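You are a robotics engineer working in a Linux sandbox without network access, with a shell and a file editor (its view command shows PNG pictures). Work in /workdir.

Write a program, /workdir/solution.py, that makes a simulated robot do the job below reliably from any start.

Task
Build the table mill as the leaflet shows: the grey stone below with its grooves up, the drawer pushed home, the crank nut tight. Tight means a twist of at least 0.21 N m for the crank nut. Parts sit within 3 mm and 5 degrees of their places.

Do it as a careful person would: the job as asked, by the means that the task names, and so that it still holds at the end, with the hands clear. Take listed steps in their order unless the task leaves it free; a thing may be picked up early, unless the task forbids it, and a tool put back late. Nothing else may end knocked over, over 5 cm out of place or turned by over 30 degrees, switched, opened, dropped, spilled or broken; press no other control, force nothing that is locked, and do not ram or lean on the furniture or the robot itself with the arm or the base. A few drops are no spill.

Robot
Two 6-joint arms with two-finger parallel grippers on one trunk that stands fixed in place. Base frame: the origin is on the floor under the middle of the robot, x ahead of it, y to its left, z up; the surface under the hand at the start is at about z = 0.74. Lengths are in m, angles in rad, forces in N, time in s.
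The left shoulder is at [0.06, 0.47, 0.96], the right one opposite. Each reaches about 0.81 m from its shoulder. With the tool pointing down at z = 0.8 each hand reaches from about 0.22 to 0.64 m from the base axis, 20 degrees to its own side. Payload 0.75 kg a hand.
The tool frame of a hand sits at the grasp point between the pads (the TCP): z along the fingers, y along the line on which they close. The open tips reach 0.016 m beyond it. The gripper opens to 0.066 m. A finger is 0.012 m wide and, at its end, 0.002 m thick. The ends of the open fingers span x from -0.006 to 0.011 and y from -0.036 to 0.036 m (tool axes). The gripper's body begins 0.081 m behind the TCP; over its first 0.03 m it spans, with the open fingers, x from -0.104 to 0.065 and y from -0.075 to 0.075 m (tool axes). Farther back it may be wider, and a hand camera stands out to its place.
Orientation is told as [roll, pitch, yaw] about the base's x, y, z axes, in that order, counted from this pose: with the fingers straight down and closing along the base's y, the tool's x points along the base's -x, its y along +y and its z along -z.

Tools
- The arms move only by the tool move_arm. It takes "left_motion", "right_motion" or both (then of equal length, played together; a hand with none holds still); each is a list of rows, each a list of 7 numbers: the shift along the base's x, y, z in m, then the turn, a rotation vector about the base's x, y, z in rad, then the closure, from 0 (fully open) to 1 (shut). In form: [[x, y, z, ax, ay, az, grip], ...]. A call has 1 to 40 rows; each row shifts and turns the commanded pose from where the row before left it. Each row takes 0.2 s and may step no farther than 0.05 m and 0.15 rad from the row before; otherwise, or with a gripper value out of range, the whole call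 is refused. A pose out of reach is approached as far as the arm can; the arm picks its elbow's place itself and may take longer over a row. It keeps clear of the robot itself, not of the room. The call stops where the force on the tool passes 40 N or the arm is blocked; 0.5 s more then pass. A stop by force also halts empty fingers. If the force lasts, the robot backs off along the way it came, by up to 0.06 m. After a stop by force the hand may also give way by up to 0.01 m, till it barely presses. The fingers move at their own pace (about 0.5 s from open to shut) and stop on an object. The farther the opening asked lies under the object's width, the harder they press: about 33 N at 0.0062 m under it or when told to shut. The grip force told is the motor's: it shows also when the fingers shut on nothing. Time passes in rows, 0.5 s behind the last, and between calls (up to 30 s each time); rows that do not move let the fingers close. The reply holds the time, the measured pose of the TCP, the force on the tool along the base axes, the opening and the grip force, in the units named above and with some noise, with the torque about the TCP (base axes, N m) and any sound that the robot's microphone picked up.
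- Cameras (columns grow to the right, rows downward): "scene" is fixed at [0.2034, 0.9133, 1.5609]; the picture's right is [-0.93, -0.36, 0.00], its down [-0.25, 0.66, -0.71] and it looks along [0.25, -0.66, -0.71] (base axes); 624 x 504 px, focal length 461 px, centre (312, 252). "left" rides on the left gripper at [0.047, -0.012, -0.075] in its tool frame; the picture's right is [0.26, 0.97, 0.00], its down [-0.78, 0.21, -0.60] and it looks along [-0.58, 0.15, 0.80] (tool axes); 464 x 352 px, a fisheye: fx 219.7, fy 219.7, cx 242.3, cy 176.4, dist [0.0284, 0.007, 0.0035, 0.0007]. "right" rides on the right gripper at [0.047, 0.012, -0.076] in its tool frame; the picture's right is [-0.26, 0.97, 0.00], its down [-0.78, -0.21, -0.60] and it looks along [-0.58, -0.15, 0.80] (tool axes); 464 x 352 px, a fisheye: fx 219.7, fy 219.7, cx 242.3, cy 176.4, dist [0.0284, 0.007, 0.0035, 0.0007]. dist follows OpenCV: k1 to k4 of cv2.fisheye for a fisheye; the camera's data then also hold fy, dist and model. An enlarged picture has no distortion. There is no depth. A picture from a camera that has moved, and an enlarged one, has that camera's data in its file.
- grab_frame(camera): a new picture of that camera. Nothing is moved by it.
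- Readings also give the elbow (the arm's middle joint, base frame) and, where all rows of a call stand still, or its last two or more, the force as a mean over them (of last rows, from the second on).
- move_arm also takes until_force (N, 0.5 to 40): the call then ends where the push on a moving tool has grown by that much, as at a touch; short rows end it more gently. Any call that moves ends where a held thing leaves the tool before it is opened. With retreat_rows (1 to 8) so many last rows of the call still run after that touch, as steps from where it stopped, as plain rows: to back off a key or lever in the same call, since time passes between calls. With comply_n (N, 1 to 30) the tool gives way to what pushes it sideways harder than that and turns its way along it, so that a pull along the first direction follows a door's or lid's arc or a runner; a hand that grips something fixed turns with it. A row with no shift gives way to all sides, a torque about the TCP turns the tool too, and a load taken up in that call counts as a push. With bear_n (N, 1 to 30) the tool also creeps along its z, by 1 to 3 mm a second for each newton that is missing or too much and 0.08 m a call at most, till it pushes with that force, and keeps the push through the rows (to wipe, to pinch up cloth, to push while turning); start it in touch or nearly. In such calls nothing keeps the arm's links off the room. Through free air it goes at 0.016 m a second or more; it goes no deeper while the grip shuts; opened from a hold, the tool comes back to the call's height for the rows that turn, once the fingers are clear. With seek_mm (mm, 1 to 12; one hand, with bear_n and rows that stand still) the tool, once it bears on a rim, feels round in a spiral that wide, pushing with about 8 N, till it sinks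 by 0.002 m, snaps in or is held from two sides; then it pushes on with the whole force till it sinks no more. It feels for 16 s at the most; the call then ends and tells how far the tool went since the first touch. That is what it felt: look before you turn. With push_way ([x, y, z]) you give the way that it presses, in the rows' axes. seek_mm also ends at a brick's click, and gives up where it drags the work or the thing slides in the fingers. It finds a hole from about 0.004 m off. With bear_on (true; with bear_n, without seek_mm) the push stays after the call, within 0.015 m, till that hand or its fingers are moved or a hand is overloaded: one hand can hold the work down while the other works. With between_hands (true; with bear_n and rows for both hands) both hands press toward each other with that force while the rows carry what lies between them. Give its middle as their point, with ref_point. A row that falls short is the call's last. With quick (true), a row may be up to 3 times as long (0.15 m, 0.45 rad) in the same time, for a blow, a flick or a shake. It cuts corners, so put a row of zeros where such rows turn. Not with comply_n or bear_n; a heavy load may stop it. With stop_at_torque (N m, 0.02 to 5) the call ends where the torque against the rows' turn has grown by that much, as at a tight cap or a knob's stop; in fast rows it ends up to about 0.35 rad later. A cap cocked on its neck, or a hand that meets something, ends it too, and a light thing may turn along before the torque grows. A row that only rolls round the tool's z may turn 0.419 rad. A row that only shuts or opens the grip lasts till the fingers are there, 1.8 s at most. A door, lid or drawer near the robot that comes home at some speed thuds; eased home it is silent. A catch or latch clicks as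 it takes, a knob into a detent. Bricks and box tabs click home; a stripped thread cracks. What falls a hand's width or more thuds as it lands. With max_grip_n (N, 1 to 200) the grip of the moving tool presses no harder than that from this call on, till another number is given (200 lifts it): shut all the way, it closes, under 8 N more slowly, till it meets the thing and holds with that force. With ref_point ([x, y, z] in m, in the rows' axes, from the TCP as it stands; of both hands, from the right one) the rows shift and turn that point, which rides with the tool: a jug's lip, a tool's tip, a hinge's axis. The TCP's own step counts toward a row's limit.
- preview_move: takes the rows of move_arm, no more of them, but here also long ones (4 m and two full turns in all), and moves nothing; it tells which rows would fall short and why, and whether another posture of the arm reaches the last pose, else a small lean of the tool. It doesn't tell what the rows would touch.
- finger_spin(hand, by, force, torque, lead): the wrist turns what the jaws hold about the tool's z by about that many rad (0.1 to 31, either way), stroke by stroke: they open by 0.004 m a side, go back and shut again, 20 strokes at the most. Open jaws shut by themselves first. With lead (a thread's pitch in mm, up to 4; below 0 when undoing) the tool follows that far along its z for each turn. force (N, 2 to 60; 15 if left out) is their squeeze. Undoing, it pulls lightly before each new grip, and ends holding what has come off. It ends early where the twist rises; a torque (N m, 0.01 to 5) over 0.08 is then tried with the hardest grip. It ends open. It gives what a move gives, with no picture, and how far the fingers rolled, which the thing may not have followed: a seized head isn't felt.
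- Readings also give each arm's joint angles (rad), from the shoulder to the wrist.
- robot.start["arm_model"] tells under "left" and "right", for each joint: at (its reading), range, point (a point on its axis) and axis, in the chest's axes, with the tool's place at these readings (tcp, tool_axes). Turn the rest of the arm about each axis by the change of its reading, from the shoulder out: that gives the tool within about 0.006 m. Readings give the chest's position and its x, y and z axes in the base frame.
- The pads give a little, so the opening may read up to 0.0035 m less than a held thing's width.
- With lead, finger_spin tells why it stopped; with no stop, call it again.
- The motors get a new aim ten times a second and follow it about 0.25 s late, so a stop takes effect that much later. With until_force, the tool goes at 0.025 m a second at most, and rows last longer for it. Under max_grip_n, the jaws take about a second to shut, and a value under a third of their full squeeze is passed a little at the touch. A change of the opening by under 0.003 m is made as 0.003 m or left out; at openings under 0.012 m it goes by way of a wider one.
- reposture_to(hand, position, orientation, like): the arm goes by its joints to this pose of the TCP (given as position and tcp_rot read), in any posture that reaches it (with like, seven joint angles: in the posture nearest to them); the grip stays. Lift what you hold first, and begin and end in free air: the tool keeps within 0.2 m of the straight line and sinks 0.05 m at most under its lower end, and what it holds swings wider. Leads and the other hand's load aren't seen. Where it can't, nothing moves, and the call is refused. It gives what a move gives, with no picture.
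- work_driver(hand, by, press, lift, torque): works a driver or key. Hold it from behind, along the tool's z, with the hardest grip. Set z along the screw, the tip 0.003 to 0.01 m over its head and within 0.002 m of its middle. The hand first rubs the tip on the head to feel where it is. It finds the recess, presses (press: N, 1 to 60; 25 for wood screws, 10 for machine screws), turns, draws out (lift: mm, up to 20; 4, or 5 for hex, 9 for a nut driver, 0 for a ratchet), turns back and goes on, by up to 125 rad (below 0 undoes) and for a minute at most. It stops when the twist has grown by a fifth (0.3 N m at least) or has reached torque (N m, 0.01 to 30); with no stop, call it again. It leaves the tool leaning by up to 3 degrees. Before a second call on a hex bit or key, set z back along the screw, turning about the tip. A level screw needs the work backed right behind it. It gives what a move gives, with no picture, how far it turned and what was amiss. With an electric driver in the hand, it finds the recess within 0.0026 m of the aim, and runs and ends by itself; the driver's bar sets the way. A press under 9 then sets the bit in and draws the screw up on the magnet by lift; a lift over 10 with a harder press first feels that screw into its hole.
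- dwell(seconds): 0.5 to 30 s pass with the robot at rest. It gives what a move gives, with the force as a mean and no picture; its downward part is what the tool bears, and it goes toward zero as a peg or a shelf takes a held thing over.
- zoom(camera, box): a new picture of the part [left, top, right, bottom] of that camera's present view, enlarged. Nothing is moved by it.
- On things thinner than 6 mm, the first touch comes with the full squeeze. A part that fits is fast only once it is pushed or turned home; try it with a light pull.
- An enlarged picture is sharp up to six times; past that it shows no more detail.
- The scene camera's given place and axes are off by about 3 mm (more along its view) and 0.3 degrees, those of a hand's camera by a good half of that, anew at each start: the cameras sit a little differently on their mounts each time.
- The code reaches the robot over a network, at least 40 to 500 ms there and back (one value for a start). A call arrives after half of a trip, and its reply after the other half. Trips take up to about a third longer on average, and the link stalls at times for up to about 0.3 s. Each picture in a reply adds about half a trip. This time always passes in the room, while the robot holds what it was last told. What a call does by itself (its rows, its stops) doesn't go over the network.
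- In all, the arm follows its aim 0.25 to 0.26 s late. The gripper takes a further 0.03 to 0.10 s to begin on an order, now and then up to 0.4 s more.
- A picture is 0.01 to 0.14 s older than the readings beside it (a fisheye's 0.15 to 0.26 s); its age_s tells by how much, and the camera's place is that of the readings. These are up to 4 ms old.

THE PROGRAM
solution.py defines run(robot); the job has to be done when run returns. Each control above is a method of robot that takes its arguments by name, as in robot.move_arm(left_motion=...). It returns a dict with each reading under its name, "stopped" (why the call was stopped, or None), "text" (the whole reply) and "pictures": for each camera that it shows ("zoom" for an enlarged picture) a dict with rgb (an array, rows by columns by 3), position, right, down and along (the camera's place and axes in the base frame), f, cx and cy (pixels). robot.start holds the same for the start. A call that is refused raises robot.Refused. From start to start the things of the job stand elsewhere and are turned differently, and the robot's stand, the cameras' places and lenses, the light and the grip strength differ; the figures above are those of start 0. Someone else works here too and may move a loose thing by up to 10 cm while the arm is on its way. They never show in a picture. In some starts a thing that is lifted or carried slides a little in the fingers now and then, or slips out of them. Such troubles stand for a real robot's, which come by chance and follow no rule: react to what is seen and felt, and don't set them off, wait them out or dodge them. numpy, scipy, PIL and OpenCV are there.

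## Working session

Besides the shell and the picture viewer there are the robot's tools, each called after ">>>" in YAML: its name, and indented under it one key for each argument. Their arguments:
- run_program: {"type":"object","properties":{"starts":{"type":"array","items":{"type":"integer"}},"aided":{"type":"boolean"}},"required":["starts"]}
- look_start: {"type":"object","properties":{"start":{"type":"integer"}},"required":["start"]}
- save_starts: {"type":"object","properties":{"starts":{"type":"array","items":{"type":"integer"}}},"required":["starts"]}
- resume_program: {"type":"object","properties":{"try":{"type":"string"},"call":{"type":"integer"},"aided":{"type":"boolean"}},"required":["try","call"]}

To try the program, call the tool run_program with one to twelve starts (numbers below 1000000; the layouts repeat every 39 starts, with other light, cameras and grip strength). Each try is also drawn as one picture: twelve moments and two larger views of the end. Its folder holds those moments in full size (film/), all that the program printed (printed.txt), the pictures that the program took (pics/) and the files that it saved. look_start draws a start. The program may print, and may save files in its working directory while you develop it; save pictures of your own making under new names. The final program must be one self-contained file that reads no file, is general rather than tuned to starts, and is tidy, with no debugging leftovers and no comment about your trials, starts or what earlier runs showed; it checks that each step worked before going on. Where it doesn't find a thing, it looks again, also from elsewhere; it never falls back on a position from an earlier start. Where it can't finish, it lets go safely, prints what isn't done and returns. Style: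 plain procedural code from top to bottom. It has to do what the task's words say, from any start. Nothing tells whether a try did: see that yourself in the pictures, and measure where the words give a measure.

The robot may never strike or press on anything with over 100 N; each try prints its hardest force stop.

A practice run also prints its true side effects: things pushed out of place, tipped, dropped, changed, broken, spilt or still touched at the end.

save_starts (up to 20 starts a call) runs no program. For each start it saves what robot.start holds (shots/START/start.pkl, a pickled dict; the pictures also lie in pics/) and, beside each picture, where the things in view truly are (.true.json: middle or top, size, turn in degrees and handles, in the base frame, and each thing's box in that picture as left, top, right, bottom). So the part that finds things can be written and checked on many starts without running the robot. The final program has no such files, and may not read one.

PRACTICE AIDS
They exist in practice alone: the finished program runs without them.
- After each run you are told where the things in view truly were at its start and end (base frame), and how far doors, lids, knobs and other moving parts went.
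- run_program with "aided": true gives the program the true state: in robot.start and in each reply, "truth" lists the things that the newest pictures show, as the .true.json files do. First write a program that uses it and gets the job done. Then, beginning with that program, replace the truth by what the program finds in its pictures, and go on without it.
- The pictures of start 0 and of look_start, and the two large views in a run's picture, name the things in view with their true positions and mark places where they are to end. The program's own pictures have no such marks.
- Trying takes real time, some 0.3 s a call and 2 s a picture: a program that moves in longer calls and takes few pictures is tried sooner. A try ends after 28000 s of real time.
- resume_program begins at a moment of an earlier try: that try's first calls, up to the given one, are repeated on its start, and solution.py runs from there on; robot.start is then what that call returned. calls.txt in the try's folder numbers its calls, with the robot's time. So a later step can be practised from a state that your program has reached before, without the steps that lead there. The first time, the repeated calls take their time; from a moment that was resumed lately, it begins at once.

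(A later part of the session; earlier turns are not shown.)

```bash
cd /workdir && cat src/70_act.py src/80_job.py
```

```text
# ---------------------------------------------------------------- taking and setting down

TIPS = np.array([2.5, 0, 10]) * MM      # between the fingertips, in the tool's frame
SHUT = 1.2 * MM                         # fingers that read less hold nothing
HOVER = 1.0 * MM                        # how far over its seat a part is let go


def choose_home(hand):
    """A folded posture in which the arm hides little of the table from the scene camera."""
    side = 1 if hand == 'left' else -1
    waists = np.array([-1.4, 1.1, 1.5, 1.9])
    homes = [pose(ARM[hand]['shoulder'], rot_z(side * waist)) @ pose([0.3, 0, 0.17], TOOL_DOWN) for waist in waists]
    spots = np.concatenate([grid([0.47, y], 0.21, 0.03) for y in (-0.2, 0.1, 0.4)])
    hides = [hidden(RIG['scene']['T'][:3, 3], spots, posed_bodies(hand, [T], FULL_OPENING)).mean() for T in homes]
    ARM[hand]['home'] = cheapest(20 * np.array(hides) + 0.1 * waists, lambda k: (0, homes[k]), 1)[1]


def go_home(hand):
    travel(hand, ARM[hand]['home'])


def travel(hand, T):
    """Takes the tool to T through free air."""
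    vias, other = plan_way(hand, joints_for(hand, T)), OTHER[hand]
    if vias is None and not ARM[other]['held'] and norm(miss(other, ARM[other]['home'])[:3]) > 0.05:
        pass_through(other, plan_way(other, joints_for(other, ARM[other]['home'])))
        vias = plan_way(hand, joints_for(hand, T))
    pass_through(hand, vias)


def pass_through(hand, vias):
    if vias is None:
        raise Setback(f'there is no clear way for the {hand} arm')
    at, path = ARM[hand]['q'], []
    for q in vias:
        shares = np.linspace(0, 1, int(stretch(hand, at, q) / (0.022 if ARM[hand]['held'] else 0.03)) + 3)[1:]
        path += [at + (q - at) * s * s * (3 - 2 * s) for s in shares]
        at = q
    follow(hand, path, 1)
    ARM[hand]['sag'] = ARM[hand]['aim'] - ARM[hand]['q'] - ARM[hand]['slack']


def make_room(hand, busy):
    """Gets the idle hand out of the way of the busy bodies."""
    if gap(arm_bodies(hand), busy, 0.045) < 0.045:
        go_home(hand)


def sees(hand, points, busy, sight):
    """Whether the hand's camera has a good view of the points from where it is, and from across that sight."""
    T = lens_of(hand)['T']
    look = points.mean(0) - T[:3, 3]
    covered = hidden(T[:3, 3], points, fixed_bodies() + busy + hand_bodies(tool_pose(hand), FULL_OPENING, False))
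    return unit(look) @ T[:3, 2] > 0.85 and norm(look) < 0.42 and abs(unit(look) @ sight) < 0.75 and covered.mean() < 0.3


def stand_by(hand, busy, points, sight):
    """Takes the idle hand, if it can, to where it sees the points and is clear of the busy bodies."""
    if not sees(hand, points, busy, sight):
        T = plan_lookout(hand, points, busy + arm_bodies(OTHER[hand]), sight)
        vias = None if T is None else plan_way(hand, joints_for(hand, T))
        if vias:
            ARM[hand]['grip'] = 0.0
            pass_through(hand, vias)


def check_hold(hand, cameras=(), scale=1.0):
    """Sees how the part sits in the hand. It can shift between the fingers, and swivel about their closing line."""
    name, T = ARM[hand]['held'], tool_pose(hand)
    if ARM[hand]['width'] < SHUT:
        raise Setback(f'the {kind(name)} has slipped out of the {hand} hand')
    tips = apply(T, TIPS)
    prior = np.kron(np.eye(2), T[:3, :3]) @ spread_of([2 * MM, 1 * MM, 2 * MM], [0.025, 0.05, 0.03])
    swivels = [twist(np.r_[0, 0, 0, angle * T[:3, 1]], tips) for angle in (-1.2, -0.8, -0.4, 0.4, 0.8, 1.2)]
    if not measure(name, views(name, hand, cameras), scale * prior, tips, motions=swivels):
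        raise Setback(f'the {kind(name)} is not to be made out in the {hand} hand')


def has_moved(T, before):
    way = difference(T, before)
    return norm(way[:3]) > 0.01 or norm(way[3:]) > 0.2


def reach_round(name, taking, prior):
    """Brings the open hand from nearby round the part, guided by its camera."""
    hand, away, planned = taking['hand'], taking['away'], PLACE[name]
    for cameras, share in ((['scene'], 0.4), ([], 0)):
        confirm(name, hand, cameras, prior * (1 if cameras else 0.5))
        if has_moved(PLACE[name], planned):
            raise Setback(f'the {kind(name)} has moved')
        T = PLACE[name] @ taking['G']
        if share:
            settle(hand, shifted(T, 0.9 * away), 3 * MM, TIPS, 3, 0.016)
            left = slide(hand, shifted(T, share * away), 0.015, point=TIPS)
        else:
            settle(hand, shifted(T, 0.35 * away), 1.8 * MM, TIPS, 3, 0.035)
            left = slide(hand, T, 0.007, point=TIPS, askew=0.05)
        if left > 3.5 * MM:
            raise Setback(f'the {hand} hand met something on its way to the {kind(name)}')
    settle(hand, T, 1.2 * MM, TIPS, 3, 0.05)


def back_away(hand, opening, away):
    """Opens the fingers and draws them clear."""
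    T = tool_pose(hand)
    set_opening(hand, opening)
    slide(hand, shifted(T, 0.3 * away), 0.007, point=TIPS, askew=0.06)
    slide(hand, shifted(T, away), 0.018, point=TIPS, askew=0.06)


def close_on(name, taking, prior):
    """Takes hold of the part, from the mat or from the other hand."""
    hand, arm, giver = taking['hand'], ARM[taking['hand']], holder(name)
    arm['grip'] = float(max(0, 1 - taking['opening'] / FULL_OPENING))
    near = shifted(PLACE[name] @ taking['G'], taking['away'])
    travel(hand, near)
    try:
        reach_round(name, taking, prior)
        in_hand = inv(tool_pose(hand)) @ PLACE[name]
        set_opening(hand, 0)
        if abs(arm['width'] - taking['width'] + 1.5 * MM) > 4 * MM or arm['width'] < SHUT:
            raise Setback(f'the {hand} hand missed the {kind(name)}')
    except Setback:
        back_away(hand, taking['opening'], taking['away'] * np.clip(norm(miss(hand, near)[:3]) / BACK_OFF, 0.2, 1))
        raise
    in_hand[1, 3] = inv(taking['G'])[1, 3]
    if giver:
        ARM[giver]['held'] = None
    arm.update(held=name, in_hand=in_hand)
    carry_along(hand)


def lift(hand, height):
    point = ARM[hand]['in_hand'][:3, 3] if ARM[hand]['held'] else TIPS
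    return slide(hand, shifted(tool_pose(hand), height * UP), 0.012, 20, point, 0.06)


def take(name, taking, rise):
    hand, T = taking['hand'], PLACE[name] @ taking['G']
    make_room(OTHER[hand], posed_bodies(hand, [T, shifted(T, taking['away'])], taking['opening']))
    close_on(name, taking, lying_prior(name, PLACE[name]))
    lift(hand, rise)
    if name not in HEAVY:
        check_hold(hand, ['scene'])


def hand_over(giver, plan):
    name, taker, planned = ARM[giver]['held'], OTHER[giver], ARM[giver]['in_hand']
    part = MESH[kind(name)], plan['tool'] @ planned
    make_room(taker, posed_bodies(giver, [plan['tool']], FULL_OPENING) + [part])
    travel(giver, plan['tool'])
    settle(giver, plan['tool'], 4 * MM, tries=2, askew=0.04)
    check_hold(giver, ['scene'])
    if not has_moved(ARM[giver]['in_hand'], planned):
        close_on(name, plan['taking'], spread_of(2.5 * MM, 0.025))
        relax(giver)
        back_away(giver, plan['opening'], plan['away'])
        check_hold(taker, [giver])


def set_down(hand, plan, clear, entry, aside=0):
    """Lowers the held part onto its seat. From clear upward it is free of everything; at entry its fit begins, so
    far aside of the seat. Leaves it in the hand if it has slid there so that the plan no longer holds."""
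    arm, name, seat, planned = ARM[hand], ARM[hand]['held'], plan['seat'], ARM[hand]['in_hand']
    m, cameras, (span, askew) = MESH[kind(name)], [OTHER[hand], 'scene'], FITS[kind(name)]
    last, drop = (-1.5 * MM, 0.9 * MM) if kind(name) in SLIM else (HOVER, 3.2 * MM)

    def tool_at(height, shift=0):
        return within_reach(hand, shifted(seat, height * UP + shift) @ inv(arm['in_hand']), foot())

    def foot():
        return arm['in_hand'][:3, 3]

    def height():
        """Of the fit's highest point over the seat."""
        return (PLACE[name] - seat)[2, 3] + span * MM * lean(inv(seat) @ PLACE[name])

    def enter(lead, bias):
        settle(hand, tool_at(entry + 9 * MM, lead), 2 * MM, foot(), 4, min(askew, 0.025))
        slide(hand, tool_at(entry + 3 * MM, lead), 0.004, point=foot(), askew=1.25 * askew)
        settle(hand, tool_at(entry + 2 * MM, lead), 1.0 * MM, foot(), 4, 1.25 * askew)
        slide(hand, tool_at(max(entry - 10 * MM, HOVER), bias), 0.005, 5, foot(), 0.08)
        check_hold(hand, cameras)
        return height() < max(entry - 5 * MM, 3.2 * MM)

    def at_rest(leeway):
        off = difference(PLACE[name], seat)
        return max(norm(off[:2]) / (1.1 * MM), height() / drop, norm(off[3:]) / askew) < 1 + leeway

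    def come_to_rest(leeway):
        for tries in range(4):
            if at_rest(tries * leeway):
                return True
            if (PLACE[name] - seat)[2, 3] > 3 * MM:
                slide(hand, tool_at(HOVER), 0.005, 5, foot(), 1.5 * askew)
            settle(hand, tool_at(last), 0.9 * MM, foot(), 3, 0.75 * askew)
            check_hold(hand, cameras, 0.5)
        return at_rest(4 * leeway)

    busy = posed_bodies(hand, [tool_at(0), tool_at(clear + 0.03), shifted(tool_at(0), plan['away'])], plan['opening'])
    make_room(OTHER[hand], busy)
    travel(hand, tool_at(clear + 0.03))
    stand_by(OTHER[hand], busy, apply(shifted(seat, entry * UP), dots(m, 0.012)),
             unit(apply(seat, m['centre']) - apply(tool_at(0), arm['mount'][:3, 3])))
    check_hold(hand, cameras)
    if has_moved(arm['in_hand'], planned):
        return
    settle(hand, tool_at(clear + 0.022), 2.5 * MM, foot(), 4, 0.014)
    if slide(hand, tool_at(entry + 12 * MM), 0.01, point=foot()) > 8 * MM:
        lift(hand, clear - entry + 0.02)
        raise Setback(f'something is in the way of the {kind(name)}')
    bias = np.zeros(3)
    for attempt in range(7):
        check_hold(hand, cameras, 0.5)
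        if has_moved(arm['in_hand'], planned):
            lift(hand, clear - entry + 0.02)
            return
        lead = aside + bias + rot_z(2.4 * attempt)[:, 0] * (attempt > 2) * 1.3 * MM
        if not enter(lead, bias):
            off = (PLACE[name] - seat)[:3, 3] - aside
            bias = np.clip(0.7 * bias - 0.5 * off * [1, 1, 0], -1.5 * MM, 1.5 * MM)
        elif come_to_rest((0.07 if kind(name) in SLIM else 0.25) * (1 + attempt)):
            break
        relax(hand)
        slide(hand, tool_at(entry + 14 * MM, aside), 0.008, 10, foot())
    else:
        raise Setback(f'the {kind(name)} does not go onto its seat')
    relax(hand, np.eye(6)[0])
    arm['held'] = None
    PLACE[name][2, 3] = seat[2, 3]
    back_away(hand, plan['opening'], plan['away'])
    confirm(name, hand, cameras, spread_of(2 * MM, 0.025))


def put_away(hand):
    """Lowers what the hand holds onto a free spot of the mat, however it lies in the fingers, and lets go."""
    arm, name = ARM[hand], ARM[hand]['held']
    plan = plan_laying(hand, name, hold_of(hand))[1]
    if plan is None:
        raise Setback(f'there is no place to put the {kind(name)} down')
    T = plan['seat'] @ inv(arm['in_hand'])
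    travel(hand, shifted(T, 0.06 * UP))
    slide(hand, shifted(T, -0.02 * UP), 0.006, 3, TIPS)
    relax(hand)
    arm['held'] = None
    back_away(hand, plan['opening'], plan['away'])


# ---------------------------------------------------------------- keeping track

LOOKS = [((0.34, 0.42, 0.96), 0, 0.1, 0), ((0.46, 0.44, 0.96), 0, 0.25, -1.3), ((0.50, 0.24, 0.97), -0.45, 0.45, 0),
         ((0.40, 0.12, 0.98), -1.3, 0.35, 0), ((0.33, 0.20, 0.98), -0.7, 0.0, 1.3)]


def look_round(hand):
    """Takes the hand over its half of the mat, and learns the errors of its camera and arm. Returns the pictures."""
    side, arm, pics = 1 if hand == 'left' else -1, ARM[hand], []
    for k, (p, az, tilt, roll) in enumerate(LOOKS):
        arm['grip'] = 0.0 if k % 2 == 0 else 0.5
        R = rot_z(side * az) @ rot_y(-tilt) @ TOOL_DOWN @ rot_z(side * roll)
        travel(hand, pose(np.multiply(p, [1, side, 1]), R))
        pics.append((snap(hand), arm['width'], arm['q']))
    calibrate_mount(hand, [(pic, width) for pic, width, _ in pics])
    for pic, width, q in pics:
        arm['width'] = width
        take_reading(hand, chain(hand, q)[0])
        pic.update(T=lens_of(hand)['T'], robot=robot_in_view(hand))
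        pic['sure'] = calibrate(pic)
    go_home(hand)
    return [with_areas(pic) for pic, _, _ in pics if pic['sure']]


def loose():
    return [name for name in STEPS if name in PLACE and name not in RIG['mounted'] and not holder(name)]


def review(names, pics):
    """Measures the parts anew, and forgets the places of those that the pictures don't bear out."""
    for name in names:
        near = [pic for pic in pics if shows(pic, middle(name))]
        if not measure(name, near, lying_prior(name, PLACE[name]), enough=0):
            forget(name)


def look_down(centre):
    """Pictures of that square of the table from the nearer free hand: one, or none if it can't get there."""
    hand = min(ARM, key=lambda h: norm(ARM[h]['shoulder'] - centre) + bool(ARM[h]['held']))
    T = plan_lookout(hand, grid(centre, 0.7 * TILE, 0.03), arm_bodies(OTHER[hand]), np.zeros(3), 0.9)
    vias = None if T is None or ARM[hand]['held'] else plan_way(hand, joints_for(hand, T))
    if vias is None:
        return []
    ARM[hand]['grip'] = 0.0
    pass_through(hand, vias)
    pic = snap(hand)
    calibrate(pic)
    return [with_areas(pic)]


def search(pics):
    """Looks for the missing parts in the pictures, then square by square, also from nearby and for fallen ones."""
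    doubtful = find_in(pics)
    last_seen = [RIG['lost'].get(name, PLACE['base'])[:3, 3] for name in missing()]
    for centre in sorted(tile_centres(), key=lambda c: min((norm(c - p) for p in last_seen), default=0)):
        if missing():
            pics = pics + look_down(centre)
            here = [dict(pic, areas=[area for area in pic['areas'] if norm(area[0] - centre) < TILE]) for pic in pics]
            here = [pic for pic in here if pic['areas']]
            doubtful += find_in(here) + find_in(here, upright=False)
    accept(doubtful, 0.28)


def survey():
    """Finds the base and all parts, and gets to know the cameras and arms."""
    for hand, arm in ARM.items():
        choose_home(hand)
        follow(hand, np.linspace(arm['q'], joints_for(hand, arm['home']), 24)[1:])
    PLACE.clear()
    find_kit()
    tiles = scene_tiles()
    calibrate_scene(tiles)
    PLACE.update({f'leg{k + 1}': T for k, T in enumerate(leg_stands()[:4])}, spindle=PLACE['block'])
    found = find_in(tiles)
    pics = tiles + look_round('left') + look_round('right')
    found = [judged(name, T, pics) for merit, T, name in found if merit > 0.15]
    for _, _, name in found:
        PLACE.pop(name, None)
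    accept(found)
    review(loose(), pics)
    search(pics)


def inspect():
    """Strikes off a mounted part that the scene camera misses, unless a closer look shows it in its place."""
    pic = snap('scene', apply(PLACE['base'], [-0.02, -0.03, 0.1]), 0.19)
    for name in RIG['mounted'][::-1]:
        fit = align([pic], bodies_of([name]), all_but(name), middle(name), spread_of(1 * MM, 0.01), 0)
        if fit['count'] >= 40 and fit['score'] < 0.33 and share_seen('scene', name) > 0.12:
            hand = min(ARM, key=lambda h: bool(ARM[h]['held']))
            stand_by(hand, [], apply(PLACE[name], dots(MESH[kind(name)], 0.012)), unit(middle(name) - pic['T'][:3, 3]))
            if not measure(name, views(name, hand, ['scene']), spread_of(2 * MM, 0.025)):
                forget(name)
            if not is_set(name, 1.1):
                RIG['mounted'].remove(name)
                return


def take_stock():
    """Gets the hands clear, and finds out anew what they hold and where everything is."""
    for hand, arm in ARM.items():
        if arm['held'] and arm['width'] < SHUT:
            forget(arm['held'])
            arm['held'] = None
        for _ in range(4):
            if gap(load_bodies(hand, arm['q']), fixed_bodies(arm['held']), 0.02, True) < 0.015:
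                lift(hand, 0.025)
        if not arm['held']:
            go_home(hand)
    find_base()
    inspect()
    for hand, arm in ARM.items():
        if arm['held']:
            try:
                check_hold(hand, ['scene'])
            except Setback:
                put_away(hand)
                go_home(hand)
    tiles = scene_tiles()
    review([name for name in loose() if share_seen('scene', name) > 0.5], tiles)
    search(tiles)


def all_in_place():
    """Whether the loose parts that the scene camera sees still lie where they did."""
    pics = [snap('scene', apply(PLACE['mat'], [-0.05, y, 0]), 0.27) for y in (-0.27, 0.27)]
    for name in loose():
        near = [pic for pic in pics if pic and shows(pic, middle(name))]
        if near and share_seen('scene', name) > 0.7:
            prior = lying_prior(name, PLACE[name])
            if (fitted(name, PLACE[name], near, prior, middle(name), 0)[0] < 0.45
                    and not measure(name, views(name, None, ['scene']), prior)):
                return False
    return True


# ---------------------------------------------------------------- the job

def seat_of(name):
    return on_base(STEPS[name][0], -90 if name == 'crank' else 0)


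def sits(name, seat, share=0.75):
    """Whether the part is at that seat, to this share of the 3 mm and 5 degrees that the task allows."""
    centre = MESH[kind(name)]['centre']
    off = difference(PLACE[name] @ pose(centre), seat @ pose(centre))
    fold = FOLD[kind(name)]
    yaw = 0 if fold == ROUND else wrap(heading((inv(seat) @ PLACE[name])[:3, 0]), 2 * np.pi / fold)
    yaw *= 1.4 if name == 'crank' else 1    # the nut may drag it along a little
    return norm(off[:3] * [1, 1, 0.7]) < share * 3 * MM and np.hypot(yaw, lean(PLACE[name])) < share * 5 * DEG


def is_set(name, share=0.75):
    """Whether the part has been set in its place: the drawer anywhere on its runners, the nut on its stud."""
    if name not in PLACE or holder(name):
        return False
    off = (inv(seat_of(name)) @ PLACE[name])[:3, 3]
    if name == 'nut':
        return norm(off[:2]) < 2.5 * MM and off[2] < 3.5 * MM and lean(PLACE['nut']) < 0.1
    if name == 'drawer':
        return -0.01 < off[0] < 0.08 and sits(name, seat_of(name) @ pose([off[0], 0, 0]), 1.2)
    return sits(name, seat_of(name), share)


def bearer_offset(name, seat):
    """How far aside of the seat the tips stand over which the part has to go."""
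    if name not in BEARERS:
        return 0
    things, height = BEARERS[name]
    return (np.mean([apply(PLACE[thing], height * MM * UP) for thing in things], 0) - seat[:3, 3]) * [1, 1, 0]


def mount(name):
    """Gets the part onto its seat, by way of the other hand or of a stop on the mat if need be."""
    clear, entry = np.array(STEPS[name][1:]) * MM
    if not all_in_place():
        take_stock()
    tries = 0
    for move in range(12):
        if name not in PLACE:
            raise Setback(f'the {kind(name)} is not to be found')
        seat, hand = seat_of(name), holder(name)
        seats, rise = seat @ twins(name), clear + 0.02
        if hand is None:
            if is_set(name, 0.7 + 0.1 * tries + 0.1 * RIG['whim']):
                return
            taking = plan_fetching(name, seats, rise)[1]
            if taking is None:
                raise Setback(f'no hand can get at the {kind(name)}')
            take(name, taking, max(0.045, rise * (norm((PLACE[name] - seat)[:2, 3]) < 0.02)))
            continue
        cost, plan = plan_setting(hand, name, seats, rise)
        other, passing = plan_passing(hand, name, finishing(name, seats, rise)) if cost > 12 else (np.inf, None)
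        other += 1 + move
        if other < cost and 'taking' in passing:
            hand_over(hand, passing)
        elif other < cost:
            set_down(hand, passing, *[dict(leg=15, spindle=25).get(kind(name), 5) * MM] * 2)
        elif plan:
            set_down(hand, plan, clear, entry, bearer_offset(name, seat))
            tries += not holder(name)
            check_base()
        else:
            put_away(hand)
            raise Setback(f'the {kind(name)} had to be laid down again')
    raise Setback(f'the {kind(name)} does not come to sit right')


def fit_drawer():
    if not is_set('drawer'):
        mount('drawer')
    for tries in range(3):
        push_drawer()
        if sits('drawer', on_base(DRAWER_HOME), 0.7 + 0.1 * tries):
            return
    raise Setback('the drawer does not go home')


def undone():
    return [name for name in STEPS if name not in RIG['mounted']] + ([] if RIG['tight'] else ['tightening'])


def next_step():
    """Does the first of the leaflet's steps that is still to be done, and looks the mill over."""
    name = undone()[0]
    for hand, arm in ARM.items():
        if arm['held'] not in (None, name):
            put_away(hand)
    if name == 'tightening':
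        tighten()
        RIG['tight'] = True
        for hand in ARM:
            go_home(hand)
    else:
        fit_drawer() if name == 'drawer' else mount(name)
        RIG['mounted'].append(name)
    inspect()


def persist(step):
    """Tries a step until it works, taking stock after each setback. Returns whether it did."""
    for attempt in range(9):
        RIG['whim'] = 0.5 * attempt
        try:
            if attempt and step is not survey:
                take_stock()
            if undone():
                step()
            return True
        except (Setback, RIG['robot'].Refused) as setback:
            print(f'Trying anew: {setback}.')
    return False


def run(robot):
    connect(robot)
    for step in [survey] + [next_step] * (len(STEPS) + 8):
        if not undone() or not persist(step):
            break
    for hand, arm in ARM.items():
        with suppress(Setback, robot.Refused):
            if arm['held']:
                put_away(hand)
            go_home(hand)
    print('Not done: ' + ', '.join(undone()) + '.' if undone() else 'The mill is built and its nut is tight.')
```

```bash
cd /workdir && cat src/30_vision.py src/55_find.py
```

```text
# ---------------------------------------------------------------- pictures and rays

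def picture(data):
    """A picture with its camera's pose and its colour gradients."""
    R = np.array([data['right'], data['down'], data['along']], float).T
    image = cv2.GaussianBlur(data['rgb'].astype(np.float32), (0, 0), 0.8)
    light = cv2.GaussianBlur(image.mean(2), (0, 0), 3)
    valid = np.ones(light.shape, np.uint8)
    dist = data['dist'] if data.get('model') == 'fisheye' else None
    if dist is not None:
        v, u = np.indices(light.shape)
        valid = (np.hypot(u - data['cx'], v - data['cy']) < 1.08 * data['f']).astype(np.uint8)
    valid = cv2.erode(valid, np.ones((7, 7)), borderType=cv2.BORDER_CONSTANT, borderValue=0)
    return dict(T=pose(data['position'], Rotation.from_matrix(R).as_matrix()), f=data['f'], dist=dist, maps={},
                c=np.array([data['cx'], data['cy']]) - 0.5, valid=valid, gain=1 / (light + 30), robot=[],
                gx=cv2.Sobel(image, -1, 1, 0) / 8, gy=cv2.Sobel(image, -1, 0, 1) / 8)


def project(pic, points):
    X = (points - pic['T'][:3, 3]) @ pic['T'][:3, :3]
    if pic['dist'] is None:
        return X[..., :2] / np.maximum(X[..., 2:], 1e-4) * pic['f'] + pic['c']
    r = np.maximum(np.hypot(X[..., 0], X[..., 1]), 1e-9)
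    a = np.arctan2(r, X[..., 2])
    a = a * np.polyval(np.r_[pic['dist'][::-1], 1], a * a)
    return X[..., :2] * (a / r * pic['f'])[..., None] + pic['c']


def nearest_pixels(pic, u):
    h, w = pic['valid'].shape
    return np.clip(u[..., 1] + 0.5, 0, h - 1).astype(int), np.clip(u[..., 0] + 0.5, 0, w - 1).astype(int)


def in_view(pic, points):
    return pic['valid'][nearest_pixels(pic, project(pic, points))] > 0


def hidden(eye, points, bodies, slack=0.5 * MM):
    """Which points lie behind one of the bodies, (mesh, pose) pairs, as seen from eye."""
    out = np.zeros(len(points), bool)
    rays = points - eye
    length = norm(rays)
    rays = rays / length[:, None]
    for m, T in bodies:
        to = apply(T, m['centre']) - eye
        along = np.clip(rays @ to, 0, length)
        near = np.nonzero(~out & (norm(rays * along[:, None] - to) < m['radius']))[0]
        if len(near):
            corners = (apply(T, m['V']) - eye)[m['F']]
            a, b, c = corners.transpose(1, 0, 2)
            walls = np.array([np.cross(b, c), np.cross(c, a), np.cross(a, b)])
            volume = (walls[0] * a).sum(1)
            front = volume < -1e-14
            walls = (walls[:, front] / volume[front, None]).astype(np.float32)
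            ends = (rays[near] * (length[near, None] - slack)).astype(np.float32)
            u, v, w = ends @ walls[0].T, ends @ walls[1].T, ends @ walls[2].T
            out[near] = ((u >= 0) & (v >= 0) & (w >= 0) & (u + v + w > 1)).any(1)
    return out


def outline(pic, bodies, others, gap=3.0, most=700):
    """Points on the edges of the bodies that the picture shows, with the edges' directions."""
    eye = pic['T'][:3, 3]
    starts, ends = [], []
    for m, T in bodies:
        front = ((apply(inv(T), eye) - m['V'][m['F'][:, 0]]) * m['N']).sum(1)[m['sides']] > 0
        E = m['E'][(m['drawn'] & front.any(1)) | (front[:, 0] != front[:, 1])]
        starts.append(apply(T, m['V'][E[:, 0]]))
        ends.append(apply(T, m['V'][E[:, 1]]))
    a, b = np.concatenate(starts), np.concatenate(ends)
    total = np.r_[0, np.cumsum(norm(unit(a - eye) - unit(b - eye)) * pic['f'] + 1e-9)]
    at = np.arange(0.5, total[-1], max(gap, total[-1] / (5 * most)))
    k = np.searchsorted(total, at) - 1
    points = a[k] + (b - a)[k] * ((at - total[k]) / (total[k + 1] - total[k]))[:, None]
    seen = np.nonzero(in_view(pic, points))[0]
    seen = seen[~hidden(eye, points[seen], pic['robot'] + others + bodies)]
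    if len(seen) > most:
        seen = seen[np.linspace(0, len(seen) - 1, most).astype(int)]
    return points[seen], unit(b - a)[k[seen]]


def linearise(pic, points, along, centre):
    """Pixels, edge normals, and the pixels' change under a small motion about centre."""
    u = project(pic, points)
    J = np.stack([(project(pic, points + e * 1e-5) - u) / 1e-5 for e in np.eye(3)], -1)
    t = unit((J @ along[:, :, None])[..., 0])
    return u, np.c_[-t[:, 1], t[:, 0]], np.concatenate([J, np.cross((points - centre)[:, None], J)], -1)


def edge_peaks(pic, u, n, reach):
    """Offsets and strengths of the picture's edges along the normals."""
    s = np.arange(-reach - 1, reach + 2)
    at = (u[:, None] + s[:, None] * n[:, None]).astype(np.float32)
    gx, gy = [cv2.remap(pic[k], at, None, cv2.INTER_CUBIC, borderMode=cv2.BORDER_REPLICATE) for k in ('gx', 'gy')]
    nx, ny = n[:, 0, None, None], n[:, 1, None, None]
    across, along = norm(gx * nx + gy * ny), norm(gy * nx - gx * ny)
    left, mid, right = across[:, :-2], across[:, 1:-1], across[:, 2:]
    peak = (mid > left) & (mid >= right)
    offset = s[1:-1] + np.where(peak, 0.5 * (left - right) / np.minimum(left - 2 * mid + right, -1e-6), 0)
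    g = np.maximum(mid - 1.5 * along[:, 1:-1], 0) * (pic['gain'] * pic['valid'])[nearest_pixels(pic, at[:, 1:-1])]
    return offset, peak * g * g / (g * g + 0.045 ** 2)


def edge_maps(pic, spread):
    """For eight edge directions, how near each pixel is to such an edge (in hundredths)."""
    if spread not in pic['maps']:
        maps = []
        size = 2 * int(2 * spread) + 1
        for a in np.arange(8) * np.pi / 8:
            c, s = np.cos(a), np.sin(a)
            across, along = norm(pic['gx'] * c + pic['gy'] * s), norm(pic['gy'] * c - pic['gx'] * s)
            g = np.maximum(across - 1.2 * along, 0) * pic['gain'] * pic['valid']
            g = (g * g / (g * g + 0.05 ** 2)).astype(np.float32)
            wide = cv2.dilate(g, cv2.getStructuringElement(cv2.MORPH_ELLIPSE, (size // 2 | 1, size // 2 | 1)))
            wide = cv2.GaussianBlur(wide, (0, 0), spread / 2)
            near = (wide - 0.6 * cv2.GaussianBlur(wide, (0, 0), 3 * spread + 3)) * pic['valid']
            maps.append(np.round(100 * near).astype(np.int8))
        pic['maps'][spread] = np.array(maps)
    return pic['maps'][spread]


def edge_votes(pic, u, n, spread):
    """The mean of the edge maps over pixels u (..., points, 2) for edges with normals n."""
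    k = np.round(np.arctan2(n[:, 1], n[:, 0]) / (np.pi / 8)).astype(int) % 8
    return edge_maps(pic, spread)[(k, *nearest_pixels(pic, u))].mean(-1) / 100


# ---------------------------------------------------------------- fitting models to pictures

def spread_of(shift, turn):
    """A prior as a matrix whose columns are standard deviations of the motion."""
    return np.diag(np.r_[np.broadcast_to(shift, 3), np.broadcast_to(turn, 3)].astype(float))


def rough_guesses(pic, bodies, others, centre, prior, count):
    """The likeliest motions of the bodies within the prior, by random search on the edge maps."""
    points, along = outline(pic, bodies, others, most=260)
    if len(points) < 12:
        return []
    u, n, J = linearise(pic, points, along, centre)
    J = (J @ prior).astype(np.float32)
    size, axes = np.linalg.eigh(np.einsum('nij,nik->jk', J, J) / len(u))
    size = np.sqrt(np.maximum(size, 1e-9))
    if size.max() < 1.5:
        return []
    rng = np.random.default_rng(0)
    z = rng.normal(size=(2500, prior.shape[1])) * 1.2
    for spread in (5, 3, 3, 2, 2):
        at = u + (z.astype(np.float32) @ J.reshape(-1, J.shape[2]).T).reshape(len(z), -1, 2)
        z = z[np.argsort(0.002 * (z * z).sum(1) - edge_votes(pic, at, n, spread))]
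        best = []
        far = np.ones(len(z), bool)
        while far.any() and len(best) < 16:
            best.append(z[far.argmax()])
            far &= norm((z - best[-1]) @ axes * size) > spread
        best = np.array(best)
        noise = rng.normal(size=(70, *best.shape)) * np.minimum(0.4 * spread / size, 0.7) @ axes.T
        z = np.r_[best, (best + noise).reshape(-1, best.shape[1])]
    return list(best[:count])


def refine(pics, bodies, others, centre, prior, z, widths, most=700):
    """Draws the bodies' edges onto the pictures' edges. z is the motion in units of the prior."""
    fit = dict(motion=np.eye(4), score=0.0, count=0, support=0.0, info=np.zeros((6, 6)), z=z)
    for width in widths:
        motion = twist(prior @ z, centre)
        moved = [(m, motion @ T) for m, T in bodies]
        rows, offsets, strengths = [], [], []
        for pic in pics:
            points, along = outline(pic, moved, others, most=most)
            if len(points):
                u, n, J = linearise(pic, points, along, apply(motion, centre))
                offset, strength = edge_peaks(pic, u, n, int(2.5 * width + 2))
                rows.append((n[:, None] @ J)[:, 0])
                offsets.append(offset)
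                strengths.append(strength)
        if sum(map(len, rows)) < 8:
            return fit
        J, offset, strength = np.concatenate(rows), np.concatenate(offsets), np.concatenate(strengths)
        A = J @ prior
        step = np.zeros(len(z))
        for sigma in np.geomspace(width, max(0.6 * width, 0.6), 6):
            w = strength * np.exp(-0.5 * ((offset - (A @ step)[:, None]) / sigma) ** 2)
            total = w.sum(1)
            target = (w * offset).sum(1) / (total + 1e-9)
            weight = total / (total + 0.25) / (4 * sigma * sigma)
            H = A.T @ (A * weight[:, None]) + np.eye(len(z))
            step = np.linalg.solve(H, A.T @ (weight * target) - z)
        z = z + step
        match = (strength * np.exp(-0.5 * (offset - (A @ step)[:, None]) ** 2)).max(1)
        fit = dict(motion=twist(prior @ z, centre), score=match.mean(), count=len(J), support=match.sum(),
                   info=J.T @ (J * weight[:, None]), z=z)
    return fit


def merit(fit):
    return fit['score'] * fit['count'] / (fit['count'] + 15) - 0.002 * fit['z'] @ fit['z']


def align(pics, bodies, others, centre, prior, enough=1.0):
    """The common motion of the bodies that makes them agree best with the pictures.
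    The search goes farther afield unless the nearest fit scores enough."""
    fits = [refine(pics, bodies, others, centre, prior, np.zeros(prior.shape[1]), widths, 300)
            for widths in ((4, 2, 1.2), (1.5, 1.2))]
    if max(fit['score'] for fit in fits) < enough:
        for pic in pics:
            fits += [refine(pics, bodies, others, centre, prior, z, (2.5, 1.2), 300)
                     for z in rough_guesses(pic, bodies, others, centre, prior, 4 - len(pics) // 2)]
    return refine(pics, bodies, others, centre, prior, max(fits, key=merit)['z'], (1.5, 1.0))


# ---------------------------------------------------------------- finding things

TILE = 0.135    # half the side of a square of the table that is searched in one picture


def grid(centre, span, spacing):
    steps = np.arange(-span, span + spacing / 2, spacing)
    x, y = np.meshgrid(centre[0] + steps, centre[1] + steps)
    return np.c_[x.ravel(), y.ravel(), np.full(x.size, MAT_TOP)]


def beyond_mat(points):
    """The level way from the mat to each point."""
    m, T = MESH['mat'], PLACE['mat']
    local = apply(inv(T), points) - m['centre']
    return (local - np.clip(local, -m['half'], m['half'])) * [1, 1, 0] @ T[:3, :3].T


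def rests(name):
    """The orientations in which a thing can lie on a level top, the upright one first."""
    m = MESH[kind(name)]
    planes = ConvexHull(m['V']).equations
    feet = m['mass_centre'] - planes[:, :3] * (planes @ np.r_[m['mass_centre'], 1])[:, None]
    steady = (feet @ planes[:, :3].T + planes[:, 3]).max(1) < 1e-6
    downs = [-UP]
    for down in planes[steady, :3]:
        if (twins(name)[:, :3, :3] @ down @ np.transpose(downs)).max() < np.cos(15 * DEG):
            downs.append(down)
    return [turn_between(unit(down + [1e-6, 0, 0]), -UP) for down in downs]


def laid(m, R, spots):
    """Poses of a thing that lies over the spots: on the mat, on the table, or tipped over the mat's edge."""
    V = (m['V'] - m['mass_centre']) @ R.T
    height = -V[:, 2].min()
    out = beyond_mat(spots)
    foot = norm(out)[:, None] + unit(out) @ V[V[:, 2] < 3 * MM - height].T
    off = norm(out) > 0
    tipped = off & (foot.min(1) < 0)
    angle = tipped * np.arcsin((MAT_TOP - TABLE_TOP) / np.maximum(foot.max(1), 0.02))
    tip = Rotation.from_rotvec(np.cross(UP, unit(out)) * angle[:, None]).as_matrix()
    T = np.tile(np.eye(4), (len(spots), 1, 1))
    T[:, :3, :3] = tip @ R
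    T[:, :3, 3] = spots - out + (tip @ (out + height * UP - R @ m['mass_centre'])[..., None])[..., 0]
    T[off & ~tipped, 2, 3] -= MAT_TOP - TABLE_TOP
    return T


def mill_heights(spots, reach):
    """How high over the mat the mill is, at most, within that reach of each spot."""
    points = np.concatenate([apply(T, dots(m, 8 * MM)) for m, T in bodies_of(['base'] + RIG['mounted'])])
    near = cKDTree(points[:, :2]).query_ball_point(spots[:, :2], reach)
    return np.array([points[i, 2].max(initial=MAT_TOP) for i in near]) - MAT_TOP


def votes(pic, bodies, poses, spacing):
    """How well the picture's edges agree with the bodies (in their own frame) at each of some alike poses."""
    T = poses[len(poses) // 2]
    points, along = outline(dict(pic, robot=[], valid=np.ones((1, 1))), [(m, T @ X) for m, X in bodies], [], 1, 70)
    normals = linearise(pic, points, along, T[:3, 3])[1]
    points = poses[:, :3, :3] @ apply(inv(T), points).T + poses[:, :3, 3:]
    width = 0.6 * spacing * pic['f'] / norm(T[:3, 3] - pic['T'][:3, 3])
    spread = 2 if width < 2.5 else 3 if width < 4 else 5
    return edge_votes(pic, project(pic, points.transpose(0, 2, 1)), normals, spread)


def guesses(name, pic, area, orientations):
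    """The likeliest poses of a thing in a square of the table, given by its middle and half its side."""
    m = MESH[kind(name)]
    spacing = np.clip(m['radius'] / 8, 3 * MM, 7 * MM)
    spots = grid(*area, spacing)
    spots = spots[(norm(beyond_mat(spots)) < 0.12) & (norm(spots[:, :1] - 0.46) < 0.27)]
    found = []
    for R in orientations if len(spots) else []:
        fold = FOLD[kind(name)] if abs(R[2, 2]) > 0.99 else 1
        turns = 1 if fold == ROUND else int(2 * np.pi / fold * m['radius'] / (1.4 * spacing)) + 1
        heights = mill_heights(spots, max(0.4 * np.ptp(m['V'] @ R[:2].T, axis=0).min(), 6 * MM))
        for yaw in np.arange(turns) * 2 * np.pi / fold / turns:
            poses = shifted(laid(m, rot_z(yaw) @ R, spots), heights[:, None] * UP)
            score = votes(pic, [(m, np.eye(4))], poses, spacing)
            for _ in range(4):
                best = score.argmax()
                found.append((score[best], poses[best]))
                score[norm(spots - spots[best]) < 0.5 * m['radius']] = -1
    return found


def lying_prior(name, T, shift=3 * MM):
    """How far a thing that lies near T may be from it."""
    m = MESH[kind(name)]
    V = apply(T, m['V'])
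    uneven = norm(beyond_mat(V)).max() > 0.4 * m['radius'] or lean(T) > 0.2 and V[:, 2].min() > MAT_TOP + 5 * MM
    tilt, height = (0.12, 3 * MM) if uneven else (0.04, 1.5 * MM) if lean(T) > 0.2 else (0.01, 1 * MM)
    yaw = 0 if FOLD[kind(name)] == ROUND and lean(T) < 0.1 else shift / m['radius']
    return spread_of([shift, shift, height], [tilt, tilt, yaw])


def shows(pic, point):
    eye = pic['T'][:3, 3]
    return in_view(pic, point) and norm(point - eye) < 0.0018 * pic['f'] and not hidden(eye, point[None], pic['robot'])[0]


def judged(name, T, pics):
    """A guess drawn onto the edges of pictures from up to four places: its merit, its pose and the thing's name."""
    m, used = MESH[kind(name)], []
    centre = apply(T, m['centre'])
    for pic in sorted(pics, key=lambda p: norm(p['T'][:3, 3] - centre) / p['f']):
        if len(used) < 4 and all(norm((pic['T'] - p['T'])[:3, 3]) > 0.05 for p in used) and shows(pic, centre):
            used.append(pic)
    fit = refine(used, [(m, T)], all_but(name), centre, lying_prior(name, T), np.zeros(6), (4, 2.5, 1.5, 1), 200)
    merit = fit['score'] * fit['count'] / (fit['count'] + 20) - 0.1 * (len(used) < 2)
    return merit, facing(name, fit['motion'] @ T, used), name


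def finds(name, pics, upright):
    """The best fits of a thing anywhere in the pictures' areas, and where it was last seen."""
    orientations = rests(name)[:1] if upright else rests(name)[1:]
    found = [g for pic in pics for area in pic['areas'] for g in guesses(name, pic, area, orientations)]
    m, kept = MESH[kind(name)], []
    for _, T in sorted(found, key=lambda g: -g[0]):
        alike = sum(norm(apply(T, m['centre']) - apply(K, m['centre'])) < 0.6 * m['radius'] for K in kept)
        if len(kept) < 12 and alike < 3 and not clashes(name, T):
            kept.append(T)
    if name in RIG['lost']:
        kept.append(RIG['lost'][name])
    return [judged(name, T, pics) for T in kept]


def clashes(name, T):
    """Whether the thing, at T, would stand where something else is known to be."""
    m = MESH[kind(name)]
    points = apply(T, dots(m, 5 * MM))
    for other, X in all_but(name, 'mat'):
        if norm(apply(X, other['centre']) - apply(T, m['centre'])) < other['radius'] + m['radius']:
            inside = (np.abs(apply(inv(X), points) - other['centre']) < other['half'] - 4 * MM).all(1)
            if inside.any() and np.mean(tree(other).query(apply(inv(X), points[inside]))[0] < 9 * MM) * inside.mean() > 0.3:
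                return True
    return False


def accept(found, least=0.4):
    """Takes the best fits that don't get in each other's way."""
    for score, T, name in sorted(found, key=lambda f: -f[0]):
        if score > least and name not in PLACE and not clashes(name, T):
            PLACE[name] = T


def unexplained(pic):
    """The picture without the edges of the things whose places are known."""
    known = np.zeros_like(pic['valid'])
    known[nearest_pixels(pic, project(pic, outline(pic, all_but(), [], 1.5, 8000)[0]))] = 1
    return dict(pic, gain=pic['gain'] * (1 - cv2.dilate(known, np.ones((3, 3)))), maps={})


def missing():
    return [name for name in STEPS if name not in PLACE]


def find_in(pics, upright=True):
    """Looks for the missing parts, upright or fallen, in the pictures. Returns the doubtful finds too."""
    fresh = [unexplained(pic) for pic in pics if missing()]
    found = [f for name in missing() for f in finds(name, fresh, upright)]
    accept(found)
    return found


def locate(pic, bodies, centre, yaws):
    """The best level pose near centre for the bodies, of which the first is the base, and its score."""
    spots = grid(centre, 0.3, 8 * MM)
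    fits = []
    for yaw in yaws:
        poses = shifted(np.tile(pose(R=rot_z(yaw)), (len(spots), 1, 1)), spots)
        score = votes(pic, bodies, poses, 10 * MM) + votes(pic, bodies[:1], poses, 10 * MM)
        for T in poses[np.argsort(-score)[:2]]:
            fit = refine([pic], [(m, T @ X) for m, X in bodies], [], T[:3, 3],
                         spread_of([0.01, 0.01, 0.002], [0.004, 0.004, 0.02]), np.zeros(6), (4, 2, 1))
            fits.append((fit['score'], fit['motion'] @ T))
    return max(fits, key=lambda f: f[0])


def levelled(T):
    return pose([*T[:2, 3], MAT_TOP], rot_z(heading(T[:3, 0])))


def find_kit():
    """Finds the base with its mat and stands, and sets the scene camera right by them."""
    kit = dict(base=np.eye(4), mat=np.eye(4), rack=pose([-0.175, -0.395, 0]), block=pose([-0.175, 0.365, 0]))
    score, T = locate(snap('scene'), [(MESH[name], X) for name, X in kit.items()], [0.55, 0.05],
                      np.arange(-9, 10, 1.5) * DEG)
    if score < 0.25:
        raise Setback('the base is not to be seen')
    PLACE.update({name: levelled(T) @ X for name, X in kit.items()})
    RIG['scene']['T'] = levelled(T) @ inv(T) @ RIG['scene']['T']


def find_base():
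    """Finds the base again, however far it has slid."""
    if not check_base():
        names = ['base'] + RIG['mounted']
        score, T = locate(snap('scene'), [(m, inv(PLACE['base']) @ X) for m, X in bodies_of(names)],
                          PLACE['base'][:3, 3], np.arange(-60, 61, 3) * DEG)
        if score > 0.4:
            motion = levelled(T) @ inv(PLACE['base'])
            PLACE.update({name: motion @ PLACE[name] for name in names})
            check_base()


def tile_centres():
    """The middles of squares that cover the mat and the table round it."""
    return [apply(PLACE['mat'], [x, y, 0]) for x in (-0.165, 0.105) for y in (-0.445, -0.175, 0.095, 0.365)]


def scene_tiles():
    pics = [(snap('scene', centre + 0.02 * UP, TILE + 0.075), centre) for centre in tile_centres()]
    if RIG['mounted']:
        pics.append((snap('scene', PLACE['base'][:3, 3] + 0.11 * UP, TILE + 0.09), PLACE['base'][:3, 3]))
    return [dict(pic, areas=[(centre, TILE)]) for pic, centre in pics if pic]


def with_areas(pic):
    """A hand's picture, with the squares of the table that it shows."""
    centres = np.concatenate([grid(centre, TILE / 2, TILE) for centre in tile_centres()])
    return dict(pic, areas=[(centre, TILE / 2) for centre in centres if shows(pic, centre)])


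def calibrate_scene(pics):
    fit = refine(pics, bodies_of(FIXTURES), all_but(*FIXTURES), PLACE['base'][:3, 3], spread_of(0.003, 0.005),
                 np.zeros(6), (3, 2, 1, 1))
    RIG['scene']['T'] = inv(fit['motion']) @ RIG['scene']['T']
    for pic in pics:
        pic['T'] = RIG['scene']['T']
```

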